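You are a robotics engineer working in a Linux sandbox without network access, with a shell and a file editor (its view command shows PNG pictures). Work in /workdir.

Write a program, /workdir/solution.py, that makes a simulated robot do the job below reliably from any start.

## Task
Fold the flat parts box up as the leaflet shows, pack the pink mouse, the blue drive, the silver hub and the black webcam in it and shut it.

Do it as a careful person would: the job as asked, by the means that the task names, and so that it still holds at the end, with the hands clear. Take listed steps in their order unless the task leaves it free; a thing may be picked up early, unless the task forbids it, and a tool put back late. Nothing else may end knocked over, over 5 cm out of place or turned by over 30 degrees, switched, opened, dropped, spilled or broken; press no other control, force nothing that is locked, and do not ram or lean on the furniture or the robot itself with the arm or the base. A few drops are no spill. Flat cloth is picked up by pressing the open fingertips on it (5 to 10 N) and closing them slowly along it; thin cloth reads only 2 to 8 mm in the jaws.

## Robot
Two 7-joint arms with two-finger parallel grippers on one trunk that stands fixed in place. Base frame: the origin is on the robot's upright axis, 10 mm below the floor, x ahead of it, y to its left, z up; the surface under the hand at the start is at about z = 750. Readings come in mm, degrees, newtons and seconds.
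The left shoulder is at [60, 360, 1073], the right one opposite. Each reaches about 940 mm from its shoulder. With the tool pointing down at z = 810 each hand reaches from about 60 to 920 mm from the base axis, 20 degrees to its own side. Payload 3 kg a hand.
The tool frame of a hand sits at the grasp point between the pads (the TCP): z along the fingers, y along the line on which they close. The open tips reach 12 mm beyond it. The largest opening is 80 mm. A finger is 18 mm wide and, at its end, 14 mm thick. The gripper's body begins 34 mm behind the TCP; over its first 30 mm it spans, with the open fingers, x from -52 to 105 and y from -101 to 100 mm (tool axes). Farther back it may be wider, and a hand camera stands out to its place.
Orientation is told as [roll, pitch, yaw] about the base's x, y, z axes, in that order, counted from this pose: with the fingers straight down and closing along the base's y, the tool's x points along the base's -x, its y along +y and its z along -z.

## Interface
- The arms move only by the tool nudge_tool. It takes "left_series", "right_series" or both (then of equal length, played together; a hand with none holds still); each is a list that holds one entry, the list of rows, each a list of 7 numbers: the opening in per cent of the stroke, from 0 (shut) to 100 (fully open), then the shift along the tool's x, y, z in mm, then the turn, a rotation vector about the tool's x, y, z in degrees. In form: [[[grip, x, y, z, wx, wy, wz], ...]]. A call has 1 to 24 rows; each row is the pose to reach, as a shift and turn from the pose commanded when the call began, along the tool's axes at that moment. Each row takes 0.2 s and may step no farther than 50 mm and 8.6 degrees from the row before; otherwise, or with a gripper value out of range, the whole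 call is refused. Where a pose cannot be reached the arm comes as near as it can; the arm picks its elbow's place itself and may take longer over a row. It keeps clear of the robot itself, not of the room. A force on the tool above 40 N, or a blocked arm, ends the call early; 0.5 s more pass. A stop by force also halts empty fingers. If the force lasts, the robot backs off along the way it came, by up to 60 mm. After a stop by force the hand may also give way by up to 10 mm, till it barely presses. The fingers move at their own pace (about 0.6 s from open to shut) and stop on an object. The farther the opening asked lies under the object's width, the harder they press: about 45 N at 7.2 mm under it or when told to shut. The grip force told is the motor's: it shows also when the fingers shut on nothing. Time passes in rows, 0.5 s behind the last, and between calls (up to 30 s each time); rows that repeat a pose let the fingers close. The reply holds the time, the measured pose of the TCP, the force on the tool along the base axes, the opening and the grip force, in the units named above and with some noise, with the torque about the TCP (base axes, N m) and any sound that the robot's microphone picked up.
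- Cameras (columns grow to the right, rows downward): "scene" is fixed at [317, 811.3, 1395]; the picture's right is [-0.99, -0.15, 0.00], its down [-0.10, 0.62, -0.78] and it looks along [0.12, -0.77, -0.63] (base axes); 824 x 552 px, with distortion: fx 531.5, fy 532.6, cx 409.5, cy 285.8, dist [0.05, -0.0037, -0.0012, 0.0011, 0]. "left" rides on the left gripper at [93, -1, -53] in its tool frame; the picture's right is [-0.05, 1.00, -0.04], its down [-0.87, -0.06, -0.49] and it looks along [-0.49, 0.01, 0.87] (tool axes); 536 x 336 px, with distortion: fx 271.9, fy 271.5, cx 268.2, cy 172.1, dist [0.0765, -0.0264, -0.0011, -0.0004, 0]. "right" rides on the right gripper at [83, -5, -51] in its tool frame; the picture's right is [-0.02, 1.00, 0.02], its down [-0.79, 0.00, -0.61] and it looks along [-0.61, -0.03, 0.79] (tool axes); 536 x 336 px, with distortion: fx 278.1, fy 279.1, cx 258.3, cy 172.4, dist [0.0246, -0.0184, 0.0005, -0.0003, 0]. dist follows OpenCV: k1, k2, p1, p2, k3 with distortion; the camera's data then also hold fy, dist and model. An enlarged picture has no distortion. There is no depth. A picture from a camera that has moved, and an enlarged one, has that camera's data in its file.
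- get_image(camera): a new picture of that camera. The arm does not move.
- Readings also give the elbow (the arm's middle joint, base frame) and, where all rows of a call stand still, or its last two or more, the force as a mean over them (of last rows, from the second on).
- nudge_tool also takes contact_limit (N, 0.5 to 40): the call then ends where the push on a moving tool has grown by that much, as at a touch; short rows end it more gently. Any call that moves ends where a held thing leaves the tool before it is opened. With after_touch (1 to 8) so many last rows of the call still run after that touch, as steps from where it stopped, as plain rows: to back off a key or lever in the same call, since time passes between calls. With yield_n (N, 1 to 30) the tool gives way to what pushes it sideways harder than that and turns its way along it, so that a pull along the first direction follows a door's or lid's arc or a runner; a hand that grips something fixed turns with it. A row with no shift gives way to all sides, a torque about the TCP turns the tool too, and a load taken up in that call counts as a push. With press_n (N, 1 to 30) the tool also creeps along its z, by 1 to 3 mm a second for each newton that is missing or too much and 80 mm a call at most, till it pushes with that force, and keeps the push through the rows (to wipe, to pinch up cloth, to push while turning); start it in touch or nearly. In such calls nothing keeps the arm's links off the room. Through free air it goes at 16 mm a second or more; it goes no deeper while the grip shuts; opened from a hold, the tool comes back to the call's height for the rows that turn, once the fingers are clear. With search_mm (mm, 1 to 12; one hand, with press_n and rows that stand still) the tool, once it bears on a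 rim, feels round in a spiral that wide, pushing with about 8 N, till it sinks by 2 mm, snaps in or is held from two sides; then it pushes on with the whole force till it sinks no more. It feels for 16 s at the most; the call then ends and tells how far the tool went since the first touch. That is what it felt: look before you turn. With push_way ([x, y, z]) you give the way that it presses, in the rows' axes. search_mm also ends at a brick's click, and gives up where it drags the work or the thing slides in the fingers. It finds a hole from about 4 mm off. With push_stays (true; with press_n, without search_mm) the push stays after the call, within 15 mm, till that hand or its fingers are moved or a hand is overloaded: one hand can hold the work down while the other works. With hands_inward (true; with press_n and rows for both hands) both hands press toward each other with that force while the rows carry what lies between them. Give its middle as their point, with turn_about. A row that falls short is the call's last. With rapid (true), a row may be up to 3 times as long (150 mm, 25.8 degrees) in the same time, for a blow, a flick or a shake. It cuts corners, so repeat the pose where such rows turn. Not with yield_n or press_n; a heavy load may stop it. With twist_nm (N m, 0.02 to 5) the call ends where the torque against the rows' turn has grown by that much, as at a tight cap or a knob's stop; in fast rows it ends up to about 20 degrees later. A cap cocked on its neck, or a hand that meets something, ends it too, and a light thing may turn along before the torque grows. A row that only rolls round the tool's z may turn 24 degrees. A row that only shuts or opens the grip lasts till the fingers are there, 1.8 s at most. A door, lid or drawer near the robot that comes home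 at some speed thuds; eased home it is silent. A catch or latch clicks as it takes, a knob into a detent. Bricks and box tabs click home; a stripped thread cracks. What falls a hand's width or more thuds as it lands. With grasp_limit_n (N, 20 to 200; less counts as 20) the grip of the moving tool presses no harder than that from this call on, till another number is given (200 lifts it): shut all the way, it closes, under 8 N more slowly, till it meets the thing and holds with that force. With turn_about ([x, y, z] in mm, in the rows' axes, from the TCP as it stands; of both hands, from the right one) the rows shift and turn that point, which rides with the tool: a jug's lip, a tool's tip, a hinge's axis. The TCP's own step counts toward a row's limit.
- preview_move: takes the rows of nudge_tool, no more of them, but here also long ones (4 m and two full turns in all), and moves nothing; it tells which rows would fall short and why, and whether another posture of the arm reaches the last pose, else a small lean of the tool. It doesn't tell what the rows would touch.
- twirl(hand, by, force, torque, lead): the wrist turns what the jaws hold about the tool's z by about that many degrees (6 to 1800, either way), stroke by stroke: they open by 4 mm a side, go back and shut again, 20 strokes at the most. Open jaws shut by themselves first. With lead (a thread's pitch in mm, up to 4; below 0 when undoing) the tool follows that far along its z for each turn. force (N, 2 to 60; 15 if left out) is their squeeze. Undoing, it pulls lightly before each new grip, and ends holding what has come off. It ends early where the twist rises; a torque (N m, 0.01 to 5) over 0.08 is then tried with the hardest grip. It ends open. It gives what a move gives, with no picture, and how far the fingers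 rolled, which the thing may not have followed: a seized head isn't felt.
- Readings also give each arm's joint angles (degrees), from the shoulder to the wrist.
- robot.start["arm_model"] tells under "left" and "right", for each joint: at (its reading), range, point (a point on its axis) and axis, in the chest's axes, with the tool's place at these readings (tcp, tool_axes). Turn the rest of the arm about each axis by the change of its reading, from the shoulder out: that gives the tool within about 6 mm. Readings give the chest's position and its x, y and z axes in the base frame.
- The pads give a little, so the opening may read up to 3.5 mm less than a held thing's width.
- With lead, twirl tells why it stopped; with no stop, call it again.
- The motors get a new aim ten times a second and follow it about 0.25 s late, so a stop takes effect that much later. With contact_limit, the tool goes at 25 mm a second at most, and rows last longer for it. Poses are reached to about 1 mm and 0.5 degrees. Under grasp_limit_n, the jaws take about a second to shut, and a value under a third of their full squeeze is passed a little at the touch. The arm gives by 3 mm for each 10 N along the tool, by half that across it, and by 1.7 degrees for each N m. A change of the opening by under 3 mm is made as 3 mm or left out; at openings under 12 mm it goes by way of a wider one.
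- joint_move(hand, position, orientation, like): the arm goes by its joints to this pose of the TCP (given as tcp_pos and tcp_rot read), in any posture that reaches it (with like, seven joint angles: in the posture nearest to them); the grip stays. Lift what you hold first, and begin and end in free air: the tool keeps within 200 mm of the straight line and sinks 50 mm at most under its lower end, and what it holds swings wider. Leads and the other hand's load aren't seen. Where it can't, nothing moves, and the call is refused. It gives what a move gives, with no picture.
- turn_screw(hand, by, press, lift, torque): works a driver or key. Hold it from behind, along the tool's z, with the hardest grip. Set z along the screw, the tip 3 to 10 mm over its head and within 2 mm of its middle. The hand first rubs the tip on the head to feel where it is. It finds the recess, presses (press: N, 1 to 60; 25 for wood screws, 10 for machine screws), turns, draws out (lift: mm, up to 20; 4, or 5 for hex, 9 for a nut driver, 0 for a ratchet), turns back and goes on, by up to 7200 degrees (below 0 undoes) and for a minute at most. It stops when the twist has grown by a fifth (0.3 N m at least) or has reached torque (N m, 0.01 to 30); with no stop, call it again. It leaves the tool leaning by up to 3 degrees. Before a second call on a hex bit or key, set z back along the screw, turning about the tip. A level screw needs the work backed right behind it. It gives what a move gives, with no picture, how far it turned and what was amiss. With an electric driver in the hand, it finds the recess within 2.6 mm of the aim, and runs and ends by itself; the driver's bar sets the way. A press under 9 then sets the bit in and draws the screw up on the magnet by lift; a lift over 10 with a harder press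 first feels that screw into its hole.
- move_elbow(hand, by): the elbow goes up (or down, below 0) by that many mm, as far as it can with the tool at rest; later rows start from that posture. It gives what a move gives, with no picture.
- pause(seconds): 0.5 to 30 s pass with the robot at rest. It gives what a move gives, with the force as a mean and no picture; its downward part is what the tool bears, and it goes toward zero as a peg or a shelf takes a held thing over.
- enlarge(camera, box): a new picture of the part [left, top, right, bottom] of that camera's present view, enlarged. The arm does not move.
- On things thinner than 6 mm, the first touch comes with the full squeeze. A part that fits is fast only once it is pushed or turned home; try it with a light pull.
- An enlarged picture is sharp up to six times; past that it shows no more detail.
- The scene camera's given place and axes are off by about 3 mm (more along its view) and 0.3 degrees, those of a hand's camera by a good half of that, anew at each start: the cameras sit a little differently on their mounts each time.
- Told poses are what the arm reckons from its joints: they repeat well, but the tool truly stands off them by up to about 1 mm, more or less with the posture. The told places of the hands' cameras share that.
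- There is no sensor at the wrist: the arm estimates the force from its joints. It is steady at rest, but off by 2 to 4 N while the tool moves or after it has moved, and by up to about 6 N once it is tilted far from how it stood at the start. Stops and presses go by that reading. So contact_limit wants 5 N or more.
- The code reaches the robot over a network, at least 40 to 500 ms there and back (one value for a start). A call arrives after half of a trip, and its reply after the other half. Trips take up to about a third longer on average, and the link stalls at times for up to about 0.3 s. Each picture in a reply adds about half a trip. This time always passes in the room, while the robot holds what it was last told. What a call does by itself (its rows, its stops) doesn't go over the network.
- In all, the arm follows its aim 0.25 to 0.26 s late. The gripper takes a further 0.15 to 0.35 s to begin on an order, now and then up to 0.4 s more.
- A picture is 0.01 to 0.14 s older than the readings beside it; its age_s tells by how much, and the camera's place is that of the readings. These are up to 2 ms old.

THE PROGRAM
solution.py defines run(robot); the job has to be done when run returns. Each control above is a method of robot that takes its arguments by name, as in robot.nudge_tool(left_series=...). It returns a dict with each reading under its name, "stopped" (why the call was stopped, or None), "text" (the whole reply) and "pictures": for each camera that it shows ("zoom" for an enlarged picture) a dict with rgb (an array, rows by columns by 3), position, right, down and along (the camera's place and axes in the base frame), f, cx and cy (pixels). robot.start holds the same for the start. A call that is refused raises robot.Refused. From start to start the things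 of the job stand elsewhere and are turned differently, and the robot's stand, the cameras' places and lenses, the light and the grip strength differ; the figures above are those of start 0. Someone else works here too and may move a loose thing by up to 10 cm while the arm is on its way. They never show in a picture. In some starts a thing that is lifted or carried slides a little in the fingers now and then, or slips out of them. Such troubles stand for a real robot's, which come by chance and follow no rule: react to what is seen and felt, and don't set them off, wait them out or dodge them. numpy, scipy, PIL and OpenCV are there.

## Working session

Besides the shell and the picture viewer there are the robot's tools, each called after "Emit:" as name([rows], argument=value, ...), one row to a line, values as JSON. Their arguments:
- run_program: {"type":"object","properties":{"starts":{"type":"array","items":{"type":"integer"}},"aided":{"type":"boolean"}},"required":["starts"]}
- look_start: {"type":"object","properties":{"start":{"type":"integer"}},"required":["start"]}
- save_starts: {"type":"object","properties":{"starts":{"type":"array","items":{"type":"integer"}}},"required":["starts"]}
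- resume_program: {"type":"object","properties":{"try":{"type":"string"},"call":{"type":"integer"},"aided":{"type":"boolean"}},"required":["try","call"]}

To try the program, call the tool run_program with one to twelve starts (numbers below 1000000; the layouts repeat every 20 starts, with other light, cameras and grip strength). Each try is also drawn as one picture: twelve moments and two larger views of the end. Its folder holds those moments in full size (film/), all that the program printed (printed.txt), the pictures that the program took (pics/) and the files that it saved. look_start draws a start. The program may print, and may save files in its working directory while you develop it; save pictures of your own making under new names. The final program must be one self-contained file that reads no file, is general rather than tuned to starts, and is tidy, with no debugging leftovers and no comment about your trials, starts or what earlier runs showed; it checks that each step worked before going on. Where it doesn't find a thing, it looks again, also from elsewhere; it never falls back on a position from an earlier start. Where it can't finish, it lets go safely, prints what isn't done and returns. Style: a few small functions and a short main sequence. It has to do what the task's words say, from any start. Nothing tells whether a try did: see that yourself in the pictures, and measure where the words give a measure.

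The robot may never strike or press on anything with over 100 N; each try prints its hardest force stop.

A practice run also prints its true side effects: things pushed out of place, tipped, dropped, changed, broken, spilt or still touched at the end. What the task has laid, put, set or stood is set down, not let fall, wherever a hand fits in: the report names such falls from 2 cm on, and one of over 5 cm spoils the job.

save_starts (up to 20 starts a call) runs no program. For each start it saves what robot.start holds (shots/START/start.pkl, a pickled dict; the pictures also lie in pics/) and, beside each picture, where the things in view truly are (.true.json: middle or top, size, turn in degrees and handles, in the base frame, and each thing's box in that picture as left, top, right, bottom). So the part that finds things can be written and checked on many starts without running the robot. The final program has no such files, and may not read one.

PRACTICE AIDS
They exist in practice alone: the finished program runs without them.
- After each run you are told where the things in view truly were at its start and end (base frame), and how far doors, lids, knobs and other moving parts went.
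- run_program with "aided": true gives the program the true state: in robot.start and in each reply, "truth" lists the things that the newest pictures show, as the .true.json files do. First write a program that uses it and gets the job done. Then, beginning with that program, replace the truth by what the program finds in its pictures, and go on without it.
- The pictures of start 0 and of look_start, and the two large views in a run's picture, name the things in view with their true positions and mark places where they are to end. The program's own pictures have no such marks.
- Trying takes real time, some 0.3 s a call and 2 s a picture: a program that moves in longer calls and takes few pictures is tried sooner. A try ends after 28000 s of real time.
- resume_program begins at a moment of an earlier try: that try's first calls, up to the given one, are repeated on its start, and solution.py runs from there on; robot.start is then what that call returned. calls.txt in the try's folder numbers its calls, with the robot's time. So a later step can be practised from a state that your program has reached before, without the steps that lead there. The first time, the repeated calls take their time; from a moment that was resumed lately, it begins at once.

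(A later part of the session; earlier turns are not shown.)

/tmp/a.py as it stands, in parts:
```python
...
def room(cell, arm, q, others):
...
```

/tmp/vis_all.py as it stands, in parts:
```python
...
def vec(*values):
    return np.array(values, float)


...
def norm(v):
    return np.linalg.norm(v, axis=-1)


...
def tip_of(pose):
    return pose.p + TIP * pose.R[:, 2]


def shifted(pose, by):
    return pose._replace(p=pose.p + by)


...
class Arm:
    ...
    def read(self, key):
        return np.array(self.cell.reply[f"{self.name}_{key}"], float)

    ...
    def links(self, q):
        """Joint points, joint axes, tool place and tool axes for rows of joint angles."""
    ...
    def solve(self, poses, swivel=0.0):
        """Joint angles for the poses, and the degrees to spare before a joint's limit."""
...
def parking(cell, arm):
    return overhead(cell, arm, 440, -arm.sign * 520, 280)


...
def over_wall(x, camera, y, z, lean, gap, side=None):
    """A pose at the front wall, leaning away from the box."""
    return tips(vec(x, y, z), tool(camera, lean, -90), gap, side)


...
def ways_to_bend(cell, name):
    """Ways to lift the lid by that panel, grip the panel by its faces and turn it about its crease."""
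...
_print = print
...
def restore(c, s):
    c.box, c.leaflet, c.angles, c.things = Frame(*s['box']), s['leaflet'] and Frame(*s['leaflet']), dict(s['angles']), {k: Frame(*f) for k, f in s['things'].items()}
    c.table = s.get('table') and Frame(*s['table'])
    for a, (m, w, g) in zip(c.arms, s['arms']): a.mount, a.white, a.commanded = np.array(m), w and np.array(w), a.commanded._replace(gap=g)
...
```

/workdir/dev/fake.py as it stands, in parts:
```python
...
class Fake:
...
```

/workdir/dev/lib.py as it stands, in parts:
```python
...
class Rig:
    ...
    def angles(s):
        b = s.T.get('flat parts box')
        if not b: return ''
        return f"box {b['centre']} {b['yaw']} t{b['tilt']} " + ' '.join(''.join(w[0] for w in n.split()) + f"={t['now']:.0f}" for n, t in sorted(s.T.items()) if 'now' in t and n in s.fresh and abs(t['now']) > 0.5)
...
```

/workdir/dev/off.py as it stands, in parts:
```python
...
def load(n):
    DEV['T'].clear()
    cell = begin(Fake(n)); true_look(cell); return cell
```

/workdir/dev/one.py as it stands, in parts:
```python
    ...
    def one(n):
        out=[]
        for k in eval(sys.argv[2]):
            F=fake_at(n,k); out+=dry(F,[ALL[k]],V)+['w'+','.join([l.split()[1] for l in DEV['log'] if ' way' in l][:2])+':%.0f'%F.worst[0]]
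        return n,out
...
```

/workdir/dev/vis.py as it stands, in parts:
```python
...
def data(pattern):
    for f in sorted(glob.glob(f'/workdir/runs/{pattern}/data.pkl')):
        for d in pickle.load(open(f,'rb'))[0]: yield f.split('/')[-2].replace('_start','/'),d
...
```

```bash
cd /workdir
cat dev/rsc.py; cat dev/hooks.py | head -150; cat dev/ed.py
```

```text
"""rsc.py "[(run,start,call,step)]": way scores from a saved state"""
import sys; A=sys.argv[1:]; sys.argv=sys.argv[:1]
exec(open('/workdir/dev/one.py').read())
_rate=rate
def rate(*a):
    r=_rate(*a); _print('%.0f/%.0f'%r[:2],end=' '); return r
for r,s,n,k in eval(A[0]):
    F=Fake(s%20); c=F.cell; restore(c,pickle.load(open(f'/workdir/runs/{r:03d}_start{s}/data.pkl','rb'))[1][n])
    for a in c.arms: p=parking(c,a); F.put(a,c.box.place(p),a.solve([p])[0][0]); a.sync()
    _print(s,nm(ALL[k]),c.box.origin,round(c.box.yaw),{short(k):round(v) for k,v in c.angles.items() if v}); _print(dry(F,[ALL[k]],int(A[1]) if A[1:] else 0),[l.strip() for l in DEV['log'] if ' way' in l])


# ======== DEV HOOKS
import time, pickle, sys, base64, traceback
np.set_printoptions(precision=1, suppress=True, linewidth=200)
POSES = [[423.97, 130.31, 751.02, -8.95], [618.24, 71.6, 736.02, 11.14], [616.38, 100.02, 738.02, 20.69], [506.12, 78.28, 739.98, 25.6], [687.78, 200.65, 740.02, -8.08], [512.08, 244.99, 739.02, -12.55], [587.06, 217.77, 747.02, -11.31], [434.83, 171.62, 732.98, 5.88], [522.71, 68.17, 739.98, -1.97], [434.19, 261.43, 732.98, 20.97], [521.03, 247.81, 749.02, 30.6], [572.91, 190.04, 733.02, 10.08], [390.74, 218.93, 739.98, 2.77], [525.82, 209.43, 735.98, -0.24], [458.38, 160.1, 744.98, -7.91], [582.83, 199.81, 747.98, 55.73], [560.26, 221.81, 745.98, 35.67], [518.16, 16.38, 740.02, -22.67], [488.86, 289.36, 748.98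, 3.17], [488.97, 233.15, 746.02, -5.04]]
MODEL = {'left': {'at': [11.08, 16.79, 4.71, 109.25, -1.67, 54.0, 16.64], 'range': [[-164.0, 164.0], [-99.0, 99.0], [-164.0, 164.0], [6.0, 174.0], [-164.0, 164.0], [-33.0, 179.0], [-209.0, 119.0]], 'point': [[60.0, 360.0, 0.0], [60.0, 360.0, 0.0], [149.6, 342.4, 302.5], [225.5, 320.7, 278.8], [570.5, 220.5, 119.9], [570.5, 220.5, 119.9], [654.8, 195.3, 12.9]], 'axis': [[0.0, 0.0, -1.0], [0.1922, 0.9813, 0.0], [-0.2836, 0.0555, -0.9573], [0.2688, 0.9629, -0.0237], [-0.7755, 0.231, 0.5875], [0.2854, 0.9584, -0.0001], [-0.0002, 0.0002, 1.0]], 'slides': [False, False, False, False, False, False, False], 'tcp': [654.9, 195.3, -87.1], 'tool_axes': [[-1.0, -0.001, -0.0002], [-0.001, 1.0, -0.0002], [0.0002, -0.0002, -1.0]]}, 'right': {'at': [4.9, -21.08, 5.04, 151.6, 2.4, 49.42, 8.04], 'range': [[-164.0, 164.0], [-99.0, 99.0], [-164.0, 164.0], [6.0, 174.0], [-164.0, 164.0], [-33.0, 179.0], [-209.0, 119.0]], 'point': [[60.0, -360.0, 0.0], [60.0, -360.0, 0.0], [-53.2, -369.7, 294.9], [22.5, -355.9, 324.4], [363.9, -304.2, 137.3], [363.9, -304.2, 137.3], [451.1, -291.8, 30.3]], 'axis': [[0.0, 0.0, 1.0], [-0.0854, 0.9963, 0.0], [-0.3583, -0.0307, 0.9331], [-0.1668, 0.9855, -0.0316], [0.7521, 0.1064, -0.6504], [-0.1399, 0.9902, 0.0002], [0.0, 0.0002, -1.0]], 'slides': [False, False, False, False, False, False, False], 'tcp': [451.1, -291.8, -69.7], 'tool_axes': [[-1.0, -0.0001, 0.0], [-0.0001, 1.0, 0.0002], [0.0, 0.0002, -1.0]]}}
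DEV = {'T': {}, 'fresh': set(), 'n': 0, 'log': [], 'data': [], 'shown': {}, 'stops': [], 'states': {}, 'cheat': False, 'peak': {}, 'errs': []}
def short(n): return ''.join(w[0] for w in n.split())
def dlog(*a): DEV['log'].append(' '.join(map(str, a)))
class Spy:
    def __init__(s, robot):
        s.r = robot; s.Refused = robot.Refused; s.start = dict(robot.start); s.note(robot.start)
        if 'arm_model' not in s.start or len(s.start['pictures']) < 3:
            s.start = s.pause(seconds=0.5); s.start['arm_model'] = MODEL
            s.start['pictures'] = {c: s.get_image(camera=c)['pictures'][c] for c in ('left', 'right', 'scene')}
    def note(s, r):
        if r.get('truth'): DEV['fresh'] = set()
        for t in r.get('truth') or []:
            n = t['name'].replace('flat parts box ', '').replace('lid wing', 'wing').replace('lid flap', 'flap'); DEV['T'][n] = t; DEV['fresh'].add(n)
            if 'now' in t: DEV['peak'][n] = max(DEV['peak'].get(n, 0), t['now'])
        return r
    def __getattr__(s, k):
        def call(**kw):
            DEV['n'] += 1
            r = DEV['last'] = s.note(getattr(s.r, k)(**kw))
            cell = DEV.get('cell')
            for w in re.findall(r'(?i).{0,30}(?:sound|click|thud|microph|heard).{0,40}', r['text']): dlog('   ))', w); DEV['stops'].append('#%d SND %s' % (DEV['n'], w))
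            if cell and k in ('nudge_tool', 'joint_move'):
                f = sys._getframe(1)
                while f.f_code.co_name in ('move', 'press', 'grip', 'back_off', 'lower', 'anchored', 'jump', 'travel', 'swing_to'): f = f.f_back
                arm = cell.left if 'left_series' in kw or kw.get('hand') == 'left' else cell.right
                cell.reply = r; m = arm.measured()
                dlog('#%d' % DEV['n'], f.f_code.co_name[:9], arm.name[0], '%.0f,%.0f,%.0f' % tuple(tip_of(m)), 'ln%.0f' % np.degrees(np.arccos(min(1, -m.R[2, 2]))), 'F%.0f,%.0f,%.0f' % tuple(arm.force()), 'g%.1f:%.0fN' % (m.gap, arm.read('grip_force')), 'oF%.0f,%.0f,%.0f' % tuple(cell.other(arm).force()) if norm(cell.other(arm).force()) > 7 else '', state())
                for l in r['text'].split('\n'):
                    if l.startswith(('sound', 'stopped')) or 'out of reach' in l:
                        l = l.replace('the force on the tool passed its limit at ', '').split('(the readings')[0].split('; the comm')[0][:110]; dlog('   !!', l)
                        if f.f_code.co_name not in ('set_down', 'feel_table', 'bend_over') or 'limit' in r['text'] and 'passed its' in r['text']: DEV['stops'].append('#%d %s %s' % (DEV['n'], f.f_code.co_name[:9], l.split('): ')[-1][:40]))
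            return r
        return call
def state(all=False):
    T = DEV['T']; b = T.get('flat parts box')
    if not b: return ''
    B = DEV['cell'].box; d = B.to_local(b['centre']); a = (b['yaw'] - B.yaw + 180) % 360 - 180; out = []
    if norm(d[:2]) > 1.5 or abs(a) > 0.7: out.append(f"box{d[0]:+.0f},{d[1]:+.0f},{a:+.1f}")
    if b['tilt']: out.append(f"TILT{b['tilt']}")
    for n, t in sorted(T.items()):
        if 'now' in t and (all and abs(t['now']) > 2 or abs(t['now'] - DEV['shown'].get(n, 0)) > 1.5): out.append(f"{short(n)}={t['now']:.0f}"); DEV['shown'][n] = t['now']
    return ' '.join(out)
def true_box():
    b = DEV['T']['flat parts box']; return Frame((*b['centre'][:2], DEV['cell'].box.origin[2]), b['yaw'])
def true_angles(): return {n: t['now'] for n, t in DEV['T'].items() if 'now' in t}
_view_init = View.__init__
def view_init(self, arm):
    _view_init(self, arm); c = arm.cell; pic = dict(DEV['last']['pictures'][arm.name]); pic['rgb'] = cv2.imencode('.png', pic['rgb'])[1]
    f = sys._getframe(1); tag = f.f_code.co_name, DEV.get('step'), f.f_locals.get('loose') or f.f_locals.get('name')
    DEV['data'].append(dict(n=DEV['n'], tag=tag, arm=arm.name, pic=pic, reply={k: v for k, v in c.reply.items() if k not in ('pictures', 'truth', 'text')}, state=dump(c), T=dict(DEV['T']), fresh=set(DEV['fresh'])))
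View.__init__ = view_init
_look = look
def look(cell, views, *loose):
    for d in DEV['data'][-2:]: d['tag'] = 'look', DEV['step'], loose
    out = _look(cell, views, *loose)
    if DEV['T']:
        at = views[0].arm.aim.p * (1, 1, 0); t = true_box(); e = norm(t.to_base(at) - cell.box.to_base(at)); A = {n: a for n, a in true_angles().items() if n in DEV['fresh'] and n not in ('wall top', 'inner wall')}
        bad = [n for n in A if abs(cell.angles[n] - A[n]) > (5 if n in loose else 9)]
        DEV['errs'].append('%.0f' % e + ('' if out else '!') + ''.join('%s%+.0f' % (short(n), cell.angles[n] - A[n]) for n in bad) + (':%.0f' % A.get(loose[0], -1) if 0 else ''))
        if DEV['cheat']: cell.angles.update({n: A[n] for n in bad})
    elif loose or not out: DEV['errs'].append(' '.join('%s%.0f' % (short(n), cell.angles[n]) for n in loose) + ('' if out else '!'))
    dlog('#%d' % DEV['n'], 'LOOK', out, {short(n): round(float(cell.angles[n])) for n in loose}, state()); return out
_match_box = match_box
def match_box(views, frame, angles, loose):
    out = _match_box(views, frame, angles, loose)
    if sys._getframe(1).f_code.co_name == 'confirm_shut': DEV['errs'].append('shut%.0f+%.0f/%.2f' % (out[1]['back wall'], out[1]['lid'], out[2]))
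    return out
_track = track
def track(cell, name, views):
    last = cell.things[name]; out = _track(cell, name, views); t = DEV['T'].get(name); f = cell.things[name]
    e = short(name) + ('' if out else '!') + ('>%.0f' % last.distance(f, 0) if last.distance(f, 0) > 6 else '')
    if t and name in DEV['fresh']: e += '(%.0f,%.0f,%.0f)' % (*f.to_local(t['centre'])[:2], half_turns_off(t['yaw'] - f.yaw))
    DEV['errs'].append(e); return out
_print = print
def print(*a, **k):
    if sys._getframe(1).f_code.co_name == 'attempt': dlog('RETRY', *a); DEV['stops'].append('R' if 'stopped' in a[0] else 'R(%s)' % a[0].split('failed: ', 1)[1][-32:])
    else: _print(*a, **k)
_reach = reach
def reach(cell, ways, alone=True, touching=None, helper=()):
    try:
        way = _reach(cell, ways, alone, touching, helper); dlog('   way', [w is way for w in ways].index(True), 'of', len(ways)); return way
    except Trouble as e:
        if 'room' in str(e): why(cell, ways[:6], alone, touching)
        raise
def why(cell, ways, alone=True, touching=None):
    things = cell.box.to_local(thing_points(cell, but=touching)); none = np.zeros((0, 3))
    for way in ways:
        arm, poses = way[:2]; o = cell.other(arm); others = o.solve([parking(cell, o)])[0]
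        h = hovering(cell, poses[0]); path = [upright(h, VIEW_HEIGHT) if alone else h, h] + poses; out = []; cards = way.card or [standing_edges(cell.angles)]
        for sw in SWIVELS[:3]:
            q, sp = arm.solve(path, sw); k = np.argmin(sp); low, high = arm.model['range'].T
            r0, r1 = room(cell, arm, q, others), room(cell, arm, q, others if alone else o.joints())
            c = np.array(list(map(arm.clearance, poses, q[2:], cycle(cards), cycle([none])))); t = min(map(arm.clearance, poses, q[2:], cycle([none]), cycle([things])))
            out.append('j%d@%d:%.0f rm@%d:%.0f ot@%d:%.0f cd@%d:%.0f' % (1 + np.argmin(np.minimum(q[k] - np.maximum(low, (-180, -180, -180, 35, -180, -180, -360)), high - q[k])), k, sp[k], r0.argmin(), r0.min(), r1.argmin(), r1.min(), c.argmin() + 2, min(c.min(), 99)))
        dlog('  why', arm.name[0], ' | '.join(out), 'dq%.0f th%.0f' % (np.abs(np.diff(q, axis=0)).max(), min(t, 99)))
def dump(c):
    fr = lambda f: f and (f.origin.tolist(), float(f.yaw))
    return dict(table=fr(c.table), box=fr(c.box), leaflet=fr(c.leaflet), angles={k: float(v) for k, v in c.angles.items()}, things={k: fr(f) for k, f in c.things.items()}, arms=[(a.mount.tolist(), None if a.white is None else a.white.tolist(), float(a.commanded.gap)) for a in c.arms])
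def restore(c, s):
    c.box, c.leaflet, c.angles, c.things = Frame(*s['box']), s['leaflet'] and Frame(*s['leaflet']), dict(s['angles']), {k: Frame(*f) for k, f in s['things'].items()}
    c.table = s.get('table') and Frame(*s['table'])
    for a, (m, w, g) in zip(c.arms, s['arms']): a.mount, a.white, a.commanded = np.array(m), w and np.array(w), a.commanded._replace(gap=g)
def begin(robot, s=None):
    if s: DEV['n'] = s['n']; DEV['T'].update(s.get('T', {}))
    cell = Cell(Spy(robot)); DEV['cell'] = cell
    if s: restore(cell, s)
    return cell
def snap(cell, at=(0, -40, 30), half=190):
    c = cell.robot.start['pictures']['scene']; d = cell.box.to_base(at) - c['position']; z = d @ c['along']
    u, v, h = c['cx'] + c['f'] * (d @ c['right']) / z, c['cy'] + c['f'] * (d @ c['down']) / z, c['f'] * half / z
    H, W = c['rgb'].shape[:2]
    cell.robot.enlarge(camera='scene', box=[int(max(0, u - h)), int(max(0, v - .7 * h)), int(min(W - 1, u + h)), int(min(H - 1, v + .7 * h))])
def report(loud, *a):
    with open('summary.txt', 'a') as f: _print(*a, file=f)
    if loud: _print(' '.join(map(str, a)).replace('the force on the tool changed by as much', 'touch').replace('the held thing left the tool', 'slip')[:420])
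def do(cell, step, *a):
    name = DEV['step'] = step.__name__[:12] + ''.join(' ' + short(x) for x in a[:1]); dlog('=====', name); n0 = DEV['n']; before = true_angles()
    DEV['states'][n0] = dict(dump(cell), n=n0, T={k: {'now': v} for k, v in before.items()})
    try: attempt(cell, step, *a, tries=4); res = ''
    except BaseException as e:
        res = 'FAIL ' + (str(e)[:70] if isinstance(e, Trouble) else traceback.format_exc()[-500:]); dlog(res); raise
    finally:
        A = true_angles()
        report(bool(DEV['stops'] or res or name == 'shut'), f'@{n0}', name, *[f"{short(n)}={v:.0f}" for n, v in sorted(A.items()) if abs(v - before.get(n, 0)) > 3], 'e' + ','.join(DEV['errs']) if DEV['errs'] else '', *DEV['stops'], res); DEV['stops'] = []; DEV['errs'] = []
def finish(cell):
    DEV['states'][DEV['n']] = dict(dump(cell), n=DEV['n'], T={k: {'now': v} for k, v in true_angles().items()})
    open('log.txt', 'w').write('\n'.join(DEV['log']) + '\n'); pickle.dump((DEV['data'], DEV['states']), open('data.pkl', 'wb'))
def steps(robot, todo, s=None):
    cell = begin(robot, s)
    try:
        for step in todo: do(cell, *step)
    except Exception: pass
    print('@%d end' % DEV['n']); finish(cell); return cell
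ALL = STEPS
import glob,sys
def rep(a,b,n=1):
    hits=[f for f in glob.glob('/workdir/src/*.py')+['/workdir/dev/hooks.py','/workdir/dev/fake.py'] if a in open(f).read()]
    assert len(hits)==1 and (n is None or open(hits[0]).read().count(a)==n),(hits,a)
    s=open(hits[0]).read(); open(hits[0],'w').write(s.replace(a,b))
def redef(name,text):
    """Replace a top-level def/class."""
    import re
    for f in glob.glob('/workdir/src/*.py'):
        s=open(f).read(); m=re.search(r'^(def|class) %s\b.*?(?=\n\n\n|\n*\Z)'%name,s,re.S|re.M)
        if m:
            s=s[:m.start()]+text.strip('\n')+s[m.end():] if text.strip() else s[:m.start()]+s[m.end():].lstrip('\n')
            open(f,'w').write(s); return
    raise KeyError(name)
```

```bash
cd /workdir && for r in 124 125 126; do grep -H -i "refus\|no way" runs/${r}_*/calls.txt runs/${r}_*/summary.txt | cut -c1-220; done | head -40; sed -n 488,496p runs/126_start152/calls.txt | cut -c1-250
```

```text
runs/126_start149/summary.txt:@28 raise_left_s ls=67 e2,1 R(ound no way there; nothing moved) 
runs/126_start152/summary.txt:@464 bend_panel f bw=14 f=56 iw=96 wt=83 e2,3,3,3 R(ound no way there; nothing moved) R(the flap is not in the fingers) R(the flap is not in the fingers) R(the flap is not in the fingers) FA
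488 869.4 s nudge_tool
489 871.0 s nudge_tool
490 872.6 s nudge_tool
491 873.9 s nudge_tool
492 876.5 s joint_move
493 880.7 s joint_move
494 880.8 s get_image
495 885.5 s joint_move
496 887.7 s joint_move
```

```bash
cd /workdir && cat dev/one.py dev/fake.py dev/dry.py dev/pert.py; dev/lg 126 149 28 60 | cut -c1-150
```

```text
exec(open('/workdir/dev/fake.py').read())
TRAY=[(464,223,-5),(531,152,-3),(556,120,-7),(533,151,-2),(641,221,-12),(532,205,-3),(534,211,-5),(482,192,2),(510,148,-2),(447,268,9),(514,221,1),(533,210,-2),(444,312,13),(533,202,-2),(465,200,4),(556,213,-2),(513,202,-2),(531,149,-3),(456,322,13),(516,253,-1)]
LID=[(484,216,-17),(538,152,-11),(556,114,-7),(540,151,-10),(621,121,0),(539,152,-11),(534,151,-11),(462,252,-6),(510,168,-8),(434,281,-7),(534,148,-11),(513,137,-8),(404,365,-3),(513,149,-8),(438,300,-4),(549,153,-4),(506,149,-4),(538,149,-11),(456,255,-5),(503,153,-5)]
def nm(st): return short(st[0].__name__.replace('_',' '))+''.join(':'+short(x) for x in st[1:2])
def fake_at(n,k):
    F=Fake(n); c=F.cell
    for st in ALL[1:k]:
        c.angles.update({'front wall':26} if st[0] is raise_front_wall else AFTER.get(nm(st),{}))
        if st[0] is place_box: x,y,a=(TRAY if st[1]=='tray' else LID)[n]; c.box=Frame((x,y,c.box.origin[2]),a)
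        if st[0] is pack: c.things.pop(st[1],None)
    for a in c.arms: p=parking(c,a); F.put(a,c.box.place(p),a.solve([p])[0][0]); a.sync()
    return F
if len(sys.argv)>2:
    V=int(sys.argv[3]) if len(sys.argv)>3 else 0
    def one(n):
        out=[]
        for k in eval(sys.argv[2]):
            F=fake_at(n,k); out+=dry(F,[ALL[k]],V)+['w'+','.join([l.split()[1] for l in DEV['log'] if ' way' in l][:2])+':%.0f'%F.worst[0]]
        return n,out
    import multiprocessing as mp
    _print(' | '.join(' '.join([str(n),*o]) for n,o in mp.get_context('fork').Pool(1 if V else 2).imap(one,eval(sys.argv[1]))))
exec(open('/workdir/dev/vis.py').read())
LAY=pickle.load(open('/workdir/dev/layouts.pkl','rb'))
class Fake:
    class Refused(Exception): pass
    def __init__(s,n,rows=True):
        s.start=start_of(n); s.r={k:v for k,v in s.start.items() if k not in('pictures','truth')}; s.cell=c=Cell(s); restore(c,LAY[n]); s.rows=rows; s.worst=(99,'')
        DEV['cell']=c; c.reply=s.r
        for a in c.arms: p=parking(c,a); s.put(a,c.box.place(p),a.solve([p])[0][0]); a.sync()
    def put(s,a,pose,q,text=''):
        n=a.name; s.r.update({n+'_tcp_pos':pose.p,n+'_tcp_rot':Rotation.from_matrix(pose.R@TOOL_DOWN).as_euler('xyz',degrees=True),n+'_finger_gap':max(pose.gap,8),n+'_joint angles':q,n+'_grip_force':10,n+'_contact_force':s.cell.box.R@(-6*(n=='right'),0,10),'stopped':None,'text':text}); return s.r
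    def joint_move(s,hand,position,orientation,like):
        a=getattr(s.cell,hand); return s.put(a,Pose(vec(*position),Rotation.from_euler('xyz',orientation,degrees=True).as_matrix()@TOOL_DOWN,a.commanded.gap),vec(*like))
    def nudge_tool(s,left_series=None,right_series=None,**kw):
        a=s.cell.left if left_series else s.cell.right; rows=vec(*(left_series or right_series)[0]); p0,R0,_=s.cell.box.place(a.measured()); q=a.joints()[None]; low,high=a.model['range'].T; Q=[]; bad=''
        for r in rows[::-1][::2][::-1]:
            p,R=p0+R0@r[1:4],R0@turn(r[4:],1)
            for _ in range(6):
                pts,ax,at,now=a.links(q); e=np.hstack([(p-at)/300,np.cross(now,R[None],axis=1).sum(2)/2])[0]
                if norm(e)<.004: break
                J=np.dstack([np.cross(ax,at-pts)/300,ax])[:,0].T*((q[0]>low)&(q[0]<high)|(_==0)); q=np.clip(q+np.degrees(J.T@np.linalg.solve(J@J.T+1e-3*np.eye(6),e)),low,high)
            if norm(e)>.02: bad='out of reach'
            Q.append(q[0])
        m=room(s.cell,a,vec(*Q),s.cell.other(a).joints()).min()
        if getattr(s,'loud',0) and m<12: _print('  ',a.name,sys._getframe(2).f_code.co_name,sys._getframe(3).f_code.co_name,'%.0f'%m,room(s.cell,a,vec(*Q),s.cell.other(a).joints()).round(),s.cell.box.to_local(p).round(),q[0].round(),bad)
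        if m<s.worst[0]:
            f=sys._getframe(1)
            while f.f_code.co_name in ('move','press','grip','back_off','anchored'): f=f.f_back
            s.worst=(m,f.f_code.co_name)
        return s.put(a,Pose(p,R,r[0]*.8),q[0],bad)
def look(cell,views,*loose): return True
def View(arm): return None
def track(*a): return True
def grip_thing(*a): pass
def attempt(cell,step,*a,tries=1): return step(cell,*a)
def dry(F,todo,verbose=False):
    c=F.cell; out=[]
    for step,*a in todo:
        F.worst=(99,''); DEV['log']=[]; name=short(step.__name__.replace('_',' '))+''.join(':'+short(x) for x in a[:1])
        try: step(c,*a)
        except Trouble as e:
            tb=[f.name for f in traceback.extract_tb(e.__traceback__)]; out.append(f"{name}/{[t for t in tb if t not in('reach','approach','travel','check','move','stand_by')][-1][:7]}!{str(e).split()[-1]}")
            if verbose: print(out[-1],*[l for l in DEV['log'] if 'why' in l][:verbose],sep='\n',flush=True)
            for arm in c.arms: p=parking(c,arm); F.put(arm,c.box.place(p),arm.solve([p])[0][0]); arm.sync()
            c.angles.update(AFTER.get(name,{}))
        else:
            if F.worst[0]<-8: out.append(f"{name}/{F.worst[1][:7]}{F.worst[0]:.0f}")
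    return out
AFTER={'rrs':{'right side':22},'rls':{'left side':47},'fs:rs':{'right side':90,'right front ear':-35,'right back ear':-35},'fs:ls':{'left side':90,'left front ear':-35,'left back ear':-35},**{'fe:'+short(n):{n:90} for n in PANELS if 'ear' in n},'rfw':{'front wall':90,'wall top':90,'inner wall':90,'right side':90},'rbw':{'back wall':29},'bp:rw':{'right wing':46},'bp:lw':{'left wing':46},'fw:rw':{'right wing':90},'fw:lw':{'left wing':90},'bp:f':{'flap':60,'back wall':10}}
def match_box(v,f,a,l): return f,a,1
exec(open('/workdir/dev/fake.py').read())
V=int(sys.argv[2]) if len(sys.argv)>2 else 0
def one(n):
    F=Fake(n); c=F.cell; out=[]
    for st in ALL[1:]:
        out+=dry(F,[st],V)
        if st[0] in (raise_front_wall, raise_back_wall): out.append('w'+''.join([l.split()[1] for l in DEV['log'] if ' way' in l][:1]))
        if st[0] is place_box: out.append('(%.0f %.0f %.0f)'%(*c.box.origin[:2],c.box.yaw))
    return n,out
import multiprocessing as mp
for n,o in mp.get_context('fork').Pool(1 if V else 2).imap(one,eval(sys.argv[1])): print(n,*o,flush=True)
"""pert.py "[layouts]" : dry runs with the box off its planned place"""
exec(open('/workdir/dev/fake.py').read())
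_ni=NoRoom.__init__
def ni(s,*a): _ni(s,*a); DEV['lack']=s
NoRoom.__init__=ni
def one(a):
    n,d=a; F=Fake(n); c=F.cell; out=[]; at=lambda:'(%.0f %.0f %.0f)'%(*c.box.origin[:2],c.box.yaw)
    for st in ALL[1:]:
        A=dict(c.angles); o=dry(F,[st],0); out+=o
        if o and o[0].endswith('room') and st in FOLDING:
            c.angles=A; t=time.time(); place_box(c,c.work,DEV['lack']); out+=['->'+at()+'%.0fs'%(time.time()-t),*dry(F,[st],0)]
        if st[0] is place_box: out.append(at()); c.box=c.box.moved(*d)
    return n,d,out
import multiprocessing as mp
L=eval(sys.argv[1])
for n,d,o in mp.get_context('fork').Pool(2).imap(one,L if isinstance(L[0],tuple) else list(product(L,[(9,8,-2),(9,-8,2),(-9,-8,-2),(9,8,2),(-9,8,2)]))):
    if len(o)>2 or d==(9,8,-2): _print(n,d,*o,flush=True)
```

```bash
cd /workdir && grep -n -B8 -A6 "RETRY" runs/126_start149/log.txt | head -60 | cut -c1-150; cat > /tmp/r1.py <<'E'
import sys; sys.argv=sys.argv[:1]
exec(open('/workdir/dev/one.py').read())
D=pickle.load(open('/workdir/runs/126_start152/data.pkl','rb'))
F=Fake(12); c=F.cell; restore(c,D[1][464]); c.angles.update({'flap':60,'back wall':10})
_print(c.box.origin,c.box.yaw)
pr=over_wall(0,0,-78,110,0,44); 
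w=ways_to_bend(c,'flap')[0]; pl=w.poses[-1]; pl=shifted(pl,vec(-1,295,111)-tip_of(pl))
for d in D[0]:
    if 460<d['n']<500: _print(d['n'],d['arm'],d['reply']['left_joint angles'],d['reply']['right_joint angles'])
for sw in (0,-30,30):
  for swl in (0,-30,30,-55,55):
    qr=c.right.solve([pr],sw)[0][0]; ql=c.left.solve([pl],swl)[0][0]
    end=c.right.solve([parking(c,c.right)])[0][0]
    _print(sw,swl,qr.round(),ql.round(),room(c,c.right,np.linspace(qr,end,7),ql).round())
_print(end)
E
python3 /tmp/r1.py
```

```text
25-#22 stand_by l 99,240,280 ln0 F-0,-0,-1 g40.0:0N  box+3,+0,+0.3
26-#23 reach r -80,-20,229 ln0 F-0,-0,-1 g80.0:0N  box+3,+0,+0.3
27-   way 0 of 2
28-#25 reach r 0,-100,230 ln0 F-2,0,-1 g80.0:0N  box+3,+0,+0.3
29-   way 0 of 2
30-#27 reach r 80,-20,230 ln0 F-3,-2,-2 g80.0:0N  box+3,+0,+0.3
31-   way 0 of 2
32-===== raise_left_s
33:RETRY raise left side failed: the right arm finds no way: it found no way there; nothing moved
34-#30 reach r -243,-400,330 ln0 F-2,-0,-2 g80.0:0N  box-1,+2,+0.2
35-   way 0 of 1
36-#32 stand_by r -273,-731,280 ln0 F-0,0,1 g80.0:0N  box-1,+2,+0.2
37-#33 reach l -102,-26,330 ln0 F1,0,-1 g40.0:0N  box-1,+2,+0.2
38-   way 0 of 1
39-#35 reach l 50,12,230 ln0 F-0,-0,1 g40.0:0N  box-1,+2,+0.2
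--
286-#267 take_hold r -101,-48,26 ln30 F-1,-1,0 g2.8:27N  ls=90
287-#268 grip_card r -101,-48,26 ln30 F-1,-1,0 g2.8:27N  
288-  why l j7@17:-14 rm@2:25 ot@19:10 cd@20:11 | j7@18:-13 rm@2:25 ot@19:10 cd@20:11 | j7@16:-9 rm@2:25 ot@19:10 cd@20:11 dq346 th99
289-  why l j4@15:31 rm@2:-27 ot@2:-27 cd@20:11 | j7@7:27 rm@2:-27 ot@2:-27 cd@20:11 | j4@15:31 rm@2:-27 ot@2:-27 cd@20:11 dq14 th99
290-  why l j7@18:-15 rm@2:27 ot@19:25 cd@20:3 | j7@19:-15 rm@2:27 ot@19:25 cd@20:3 | j7@18:-9 rm@2:27 ot@19:25 cd@20:3 dq346 th99
291-  why l j7@8:24 rm@2:-27 ot@2:-27 cd@20:3 | j7@8:10 rm@2:-27 ot@2:-27 cd@20:3 | j4@15:30 rm@2:-27 ot@2:-27 cd@20:3 dq14 th99
292-  why l j7@18:-12 rm@21:12 ot@21:12 cd@19:-4 | j7@19:-14 rm@21:12 ot@21:12 cd@19:-4 | j7@17:-9 rm@21:12 ot@21:12 cd@19:-4 dq346 th99
293-  why l j7@8:23 rm@2:-45 ot@2:-45 cd@19:-4 | j7@8:12 rm@2:-45 ot@2:-45 cd@19:-4 | j7@8:34 rm@2:-45 ot@2:-45 cd@19:-4 dq14 th99
294:RETRY fold ear: right back ear failed: no hand finds room
295-#269 let_go r -101,-48,26 ln30 F-1,-1,-0 g44.4:0N  
296-#270 rise r -101,-48,110 ln30 F1,-0,-1 g44.4:0N  
297-#271 reach r -180,-418,331 ln0 F-1,1,-1 g44.4:0N  
298-   way 0 of 1
299-#273 stand_by r -138,-748,280 ln0 F-0,2,-2 g44.4:0N  
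300-#274 reach l -119,-22,330 ln0 F0,1,0 g80.0:0N  
--
699-   !! stopped in row 4 (right hand): the held thing left the tool
700-#656 grip_thin r -48,-233,66 ln0 F1,-2,1 g0.0:19N  box-2,+1,+0.2
701-#657 let_go r -48,-233,66 ln0 F1,-2,1 g43.6:0N  box-2,+1,+0.2
702-#658 rise r -48,-233,110 ln0 F-1,-1,-2 g43.6:0N  box-2,+1,+0.2
703-#659 reach r -0,-40,230 ln0 F0,-1,0 g43.6:0N  box-2,+1,+0.2
704-   way 0 of 6
705-#661 views_ove r -0,-40,109 ln0 F-0,-1,-0 g79.6:0N  box-2,+1,+0.2
706-#662 LOOK True {} box-1,+1,+0.3
707:RETRY put in: black webcam failed: the black webcam is not in the fingers
708-#663 reach r -47,-234,230 ln0 F0,-0,1 g79.6:0N  box-1,+1,+0.3
709-   way 1 of 48
710-#665 views_ove r -48,-234,111 ln0 F-2,-1,-0 g52.8:0N  box-1,+1,+0.3
711-#667 reach r -56,-251,230 ln0 F2,0,0 g52.8:0N  box-1,+1,+0.3
712-   way 1 of 48
713-#669 views_ove r -56,-252,111 ln0 F0,-0,2 g52.8:0N  box-1,+1,+0.3
[423.1 362.7 738.8] -2.978678671973447
462 left [-39.2, -27.2, -1.9, 160.7, -0.9, 46.4, -133.4] [-21.8, -20.8, -0.9, 147.0, -0.5, 53.6, -22.4]
464 left [-38.4, -17.0, -2.9, 164.0, -1.2, 32.9, -133.2] [-21.8, -20.8, -1.0, 147.0, -0.5, 53.6, -22.4]
468 right [-23.5, -20.7, 0.7, 146.8, 0.3, 53.9, -23.1] [58.5, 39.5, 3.4, 74.0, -2.4, 66.5, -114.9]
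470 right [-23.5, -20.6, 0.7, 146.8, 0.3, 53.9, -23.0] [58.1, 43.7, 3.9, 77.1, -3.2, 59.3, -114.5]
495 right [-22.8, -20.6, -0.1, 146.7, 0.0, 54.1, -23.0] [27.1, -40.3, 1.5, 154.2, 1.3, 66.1, 27.5]
498 left [27.7, -40.3, 1.0, 154.0, 0.8, 66.3, 28.1] [-22.6, -20.7, -0.2, 146.8, 0.0, 54.0, -22.7]
0 0 [  61.   48.   -0.   78.   -0.   54. -116.] [-47.  15.   5. 131.  15.  47. -57.] [ 79. 170. 150. 281. 358. 302. 242.]
0 -30 [  61.   48.   -0.   78.   -0.   54. -116.] [-21.  17. -21. 131.  25.  50. -63.] [ 96. 170. 150. 281. 358. 302. 242.]
0 30 [  61.   48.   -0.   78.   -0.   54. -116.] [-74.  18.  32. 132.   4.  46. -49.] [ 76. 170. 150. 281. 358. 302. 242.]
0 -55 [  61.   48.   -0.   78.   -0.   54. -116.] [ -3.  20. -39. 130.  32.  53. -69.] [113. 170. 150. 281. 358. 302. 242.]
0 55 [  61.   48.   -0.   78.   -0.   54. -116.] [-92.  23.  49. 132.  -7.  46. -41.] [ 83. 170. 150. 281. 358. 302. 242.]
-30 0 [  73.   49.  -16.   77.   15.   56. -124.] [-47.  15.   5. 131.  15.  47. -57.] [ 70. 162. 147. 290. 355. 302. 242.]
-30 -30 [  73.   49.  -16.   77.   15.   56. -124.] [-21.  17. -21. 131.  25.  50. -63.] [ 84. 162. 147. 290. 355. 302. 242.]
-30 30 [  73.   49.  -16.   77.   15.   56. -124.] [-74.  18.  32. 132.   4.  46. -49.] [ 66. 162. 147. 290. 355. 302. 242.]
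-30 -55 [  73.   49.  -16.   77.   15.   56. -124.] [ -3.  20. -39. 130.  32.  53. -69.] [100. 162. 147. 290. 355. 302. 242.]
-30 55 [  73.   49.  -16.   77.   15.   56. -124.] [-92.  23.  49. 132.  -7.  46. -41.] [ 72. 162. 147. 290. 355. 302. 242.]
30 0 [  49.   49.   16.   77.  -15.   56. -109.] [-47.  15.   5. 131.  15.  47. -57.] [ 90. 173. 152. 269. 347. 296. 242.]
30 -30 [  49.   49.   16.   77.  -15.   56. -109.] [-21.  17. -21. 131.  25.  50. -63.] [106. 173. 152. 269. 347. 296. 242.]
30 30 [  49.   49.   16.   77.  -15.   56. -109.] [-74.  18.  32. 132.   4.  46. -49.] [ 88. 173. 152. 269. 347. 296. 242.]
30 -55 [  49.   49.   16.   77.  -15.   56. -109.] [ -3.  20. -39. 130.  32.  53. -69.] [122. 173. 152. 269. 347. 296. 242.]
30 55 [  49.   49.   16.   77.  -15.   56. -109.] [-92.  23.  49. 132.  -7.  46. -41.] [ 96. 173. 152. 269. 347. 296. 242.]
[-22.8 -20.7   0.  146.8  -0.   53.8 -22.8]
```

```bash
cd /workdir && cat >> /tmp/r1.py <<'E'
qr=c.right.solve([pr],0)[0][0]
P=c.right.links(np.linspace(qr,end,11))[2]; u=(P[-1]-P[0])/norm(P[-1]-P[0]); _print(norm(np.cross(P-P[0],u)).round(), norm(P-np.linspace(P[0],P[-1],11)).round(),P[:,2].round())
E
python3 /tmp/r1.py | tail -1; grep -h "click" runs/126_*/log.txt | sort | uniq -c; for s in 148 150 152 155; do grep -B3 -A3 "click" runs/126_start$s/log.txt | cut -c1-130; echo; done
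```

```text
[  0.  78. 137. 178. 200. 202. 187. 156. 113.  60.   0.] [  0.  78. 138. 180. 204. 211. 200. 172. 128.  71.   0.] [ 861.  894.  924.  952.  976.  996. 1012. 1023. 1030. 1033. 1031.]
     12    )) heard: click, click

#355 rock_home r -20,-77,11 ln2 F0,1,6 g9.3:21N  box-2,+2,+0.6 TILT2
#356 rock_home r -20,-77,11 ln6 F-0,0,6 g9.3:22N  box-2,+2,+0.6 TILT6 iw=108 wt=72
#357 rock_home r -20,-77,11 ln0 F1,1,6 g9.3:21N  box-3,+2,+0.6
   )) heard: click, click
#358 rock_home r -20,-77,10 ln8 F0,0,4 g10.9:24N  box-2,+2,-0.4 iw=101 wt=80
#359 rock_home r -20,-78,10 ln0 F-1,1,3 g9.3:22N  box-2,+1,+0.6
#360 rock_home r -20,-78,9 ln8 F1,-1,3 g10.9:24N  box-2,+2,+0.6

#345 rock_home r -19,-78,11 ln6 F-1,1,3 g9.2:38N  box-2,+1,+0.0 TILT6
#346 rock_home r -20,-77,11 ln0 F-3,-1,4 g9.2:38N  box-2,+1,+0.0
#347 rock_home r -19,-77,11 ln7 F-0,-0,4 g10.6:42N  box-1,+3,+0.0 bw=0 iw=101 wt=79
   )) heard: click, click
#348 rock_home r -20,-77,10 ln0 F-1,1,2 g9.2:39N  box-2,+1,+0.0 TILT1
#349 rock_home r -20,-76,11 ln7 F-1,1,2 g10.2:42N  box-1,+3,+0.0 TILT1
#350 rock_home r -20,-78,9 ln0 F-1,0,1 g9.2:40N  box-2,+0,+0.0

#354 rock_home r -20,-80,6 ln1 F0,0,-1 g9.2:19N  box-1,-2,+0.0 iw=108
#355 rock_home r -20,-79,9 ln9 F1,-2,3 g10.9:23N  TILT1 bw=1 iw=102 wt=78
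#356 rock_home r -20,-79,7 ln1 F1,-0,-1 g9.5:19N  
   )) heard: click, click
#357 rock_home r -20,-79,9 ln9 F2,-1,4 g10.5:22N  TILT2
#358 rock_home r -20,-79,7 ln1 F0,0,-0 g9.5:19N  TILT1
#359 rock_home r -19,-78,10 ln8 F-1,-0,2 g10.5:22N  TILT2
grep: runs/126_start148/log.txt: No such file or directory
```

```bash
cd /workdir && for r in 118 119 120 121 122 123 124 125 126; do grep -H "FAIL\| R(\| R " runs/${r}_*/summary.txt | grep -v " pack " | sed 's/runs.//; s/.summary.txt//' | cut -c1-200; done; for r in 121 122 123 124 125 126; do ls -d runs/${r}_* | wc -l; done
```

```text
120_start14:@28 raise_left_s ls=44 e1,2,1 #48 rub_edge_ 40 N  R 
120_start14:@140 flatten_side rs ls=51 rs=14 e1,3!rbe-36,3rbe-36,2,2!,2,2 R(the right side springs back) R(no hand finds room) R(no hand finds room) #213 take_hold the held thing left the tool R(no ha
120_start48:@29 raise_left_s ls=48 e2,3,4,3,3 #39 hold_down 40 N  R R(the left side springs back) 
120_start48:@150 flatten_side rs rs=14 e1,4!rbe-36rs-7rw-14,3rbe-36rw-14ls-12,2,1,1 R(the right side springs back) R(no hand finds room) #207 take_hold the held thing left the tool R(no hand finds roo
120_start56:@104 flatten_side rs rs=13 e4rs-7,2!rbe-36rs-7,2rbe-36rs-10,3rs+68,1!rbe-36rs-5,1rbe-36rs-6,5rs+70,1!rs+68,4rs+68 R(the right side springs back) #148 take_hold the held thing left the tool
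120_start60:@28 raise_left_s ls=45 e1,1,0 #48 rub_edge_ 40 N  R 
120_start60:@132 flatten_side rs rs=15 e2,1!rbe-36rw-14,2rbe-36rw-14,1,1,1 R(the right side springs back) R(no hand finds room) R(no hand finds room) R(no hand finds room) FAIL no hand finds room
120_start62:@26 raise_left_s ls=45 e1,1,1,1 #45 rub_edge_ 40 N  R #66 rub_edge_ 40 N  R 
120_start62:@148 flatten_side rs ls=36 rs=10 e4,1!rbe-36,1rbe-36,3,1!rs-5rbe-36,1ls-10rbe-36,3,1!rbe-36,1rs-6rbe-36,2 R(the right side springs back) R(the right side springs back) R(the right side spr
120_start72:@28 raise_left_s ls=17 e2,1,1,1,1 #48 rub_edge_ 40 N  R #72 rub_edge_ 40 N  R #96 rub_edge_ 40 N  R R(the left side springs back) FAIL the left side springs back
121_start14:@442 bend_panel lw iw=94 wt=85 e2,2,2,2 R(no hand finds room) R(no hand finds room) R(no hand finds room) R(no hand finds room) FAIL no hand finds room
121_start62:@655 shut bw=36 f=83 iw=88 l=40 wt=91 e0,4!bw+78f+48l+58,2bw+73,1,1,1 R(the lid springs back) #731 swing_lid 60 N  R #750 swing_lid 42 N  R #771 swing_lid 50 N  R FAIL the left arm stopped
121_start72:@141 flatten_side ls lbe=-32 lfe=-32 ls=92 e1,3,1 #164 flatten_s 40 N  R 
121_start72:@732 shut bw=7 f=78 l=34 e1,2f+59,1f+77,1,0bw+79 #768 tuck_flap 42 N  R #818 views_ove 40 N  R #838 swing_lid 47 N  R R(the lid springs back) FAIL the lid springs back
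123_start100:@28 raise_left_s ls=63 e0,0,1 #48 rub_edge_ 40 N  R 
123_start101:@389 raise_back_w bw=28 e2,0,1 #401 raise_bac the held thing left the tool #403 raise_bac 48 N  R 
123_start101:@648 shut bw=58 f=18 l=28 rw=77 e1,1!,1,1!,1,1 #676 tuck_flap 42 N  R #714 tuck_flap 46 N  R #740 tuck_flap 43 N  R #762 tuck_flap 42 N  R FAIL the right arm stopped in row 7 (right hand)
123_start103:@64 place_box t e1,1 #74 take_hold 40 N  R 
123_start104:@30 raise_left_s ls=69 e1,1,1 #56 raise_lef 40 N  R 
123_start109:@319 roll_front_w fw=16 e1,2,2,2 R(the inner wall does not go home) #391 descend 53 N  R #413 descend 49 N  R #434 descend 50 N  R FAIL the right arm stopped in row 4 (right hand): the fo
123_start114:@143 flatten_side ls lbe=-32 lfe=-32 ls=92 rs=90 e2,1,1 #166 flatten_s 47 N  R 
124_start101:@295 raise_front_ fw=22 ls=75 rs=90 e1,2,1 #313 raise_fro the held thing left the tool R 
124_start101:@516 bend_panel f bw=5 f=55 l=8 e11bw+6ls-14lfe-38,12!bw+19ls-14lfe-38,10ls-14lfe-38,1ls-14lw-25 R(the flap is not in the fingers) 
124_start108:@37 raise_left_s ls=66 e1,1,2,1 R(the left side springs back) 
124_start108:@309 fold_ear rbe rbe=87 rs=80 e1lfe+38,2lfe+38,1 #326 descend the force on the tool changed by as much R 
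124_start113:@439 bend_panel lw bw=22 lw=41 l=10 e12ls-15lfe-36,11!ls-15lfe-36,12ls-15lfe-36,1rw-13l-10ls-15lfe-36 R( left wing is not in the fingers) 
124_start113:@503 bend_panel f bw=5 f=56 e11bw+16ls-15lfe-36,11!bw+17ls-15lfe-36,11ls-15lfe-36,2ls-15lw-31 R(the flap is not in the fingers) 
124_start116:@140 flatten_side ls lbe=-32 lfe=-31 ls=92 e1,1lbe+31,2 #163 flatten_s 42 N  R 
124_start116:@698 shut bw=87 f=84 l=95 e2,2,shut87+92/1.00 #706 descend the force on the tool changed by as much R 
124_start118:@206 fold_ear rfe e2,2,2,3 R(no hand finds room) R(no hand finds room) R(no hand finds room) R(no hand finds room) FAIL no hand finds room
125_start120:@36 raise_left_s ls=66 e1,1,1,2 R(the left side springs back) 
125_start120:@441 raise_back_w bw=28 e3,4,1 #453 raise_bac the held thing left the tool R 
125_start121:@37 raise_left_s ls=64 e1,1,2 #46 descend the force on the tool changed by as much R 
125_start121:@236 fold_ear lfe lfe=89 ls=85 e2,3,1 #252 descend the force on the tool changed by as much R 
125_start124:@413 bend_panel rw iw=94 wt=85 e4,3,3,3 R(no hand finds room) R(no hand finds room) R(no hand finds room) R(no hand finds room) FAIL no hand finds room
125_start127:@28 raise_left_s ls=63 e1,2,2 R(the left side's edge slips off) 
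125_start127:@169 flatten_side ls lbe=-32 lfe=-32 ls=92 e1,5,1 #192 flatten_s 44 N  R 
125_start128:@40 raise_left_s ls=66 e0,1,0,2 R(the left side springs back) 
125_start128:@232 fold_ear lbe lbe=87 e1,1,0 #249 descend the force on the tool changed by as much R 
125_start130:@206 fold_ear lfe lfe=88 ls=75 e3,2,2,2,1lfe+8 #222 descend the force on the tool changed by as much R #252 descend the force on the tool changed by as much R #282 descend the force on th
125_start132:@28 raise_left_s ls=67 e1,1!,1,0,1,1 #48 rub_edge_ 40 N  R R(the left side springs back) 
125_start132:@241 fold_ear lbe lbe=87 ls=90 e2,0,2,1 #257 descend the force on the tool changed by as much R #284 descend the force on the tool changed by as much R 
125_start133:@28 raise_left_s ls=67 e2,1,1,1 R(the left side springs back) 
125_start134:@36 raise_left_s ls=63 e0,1!,0,2 #55 rub_edge_ 40 N  R 
125_start134:@254 fold_ear lfe lfe=91 ls=86 e1,1,2,0,1lfe+8 #270 descend the force on the tool changed by as much R #306 descend the force on the tool changed by as much R #344 descend the force on th
125_start138:@27 raise_left_s ls=65 e1,2,1,2 R(the left side springs back) 
126_start149:@28 raise_left_s ls=67 e2,1 R(ound no way there; nothing moved) 
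126_start149:@256 fold_ear rbe ls=90 rbe=89 rs=76 e1,3,0,2 R(no hand finds room) 
126_start151:@386 raise_back_w bw=27 e3,1,2 #398 raise_bac the held thing left the tool R 
126_start152:@464 bend_panel f bw=14 f=56 iw=96 wt=83 e2,3,3,3 R(ound no way there; nothing moved) R(the flap is not in the fingers) R(the flap is not in the fingers) R(the flap is not in the fingers)
126_start157:@150 flatten_side ls lbe=-31 lfe=-31 ls=91 e1,1lbe+31,2 #173 flatten_s 40 N  R 
3
1
12
12
12
12
```

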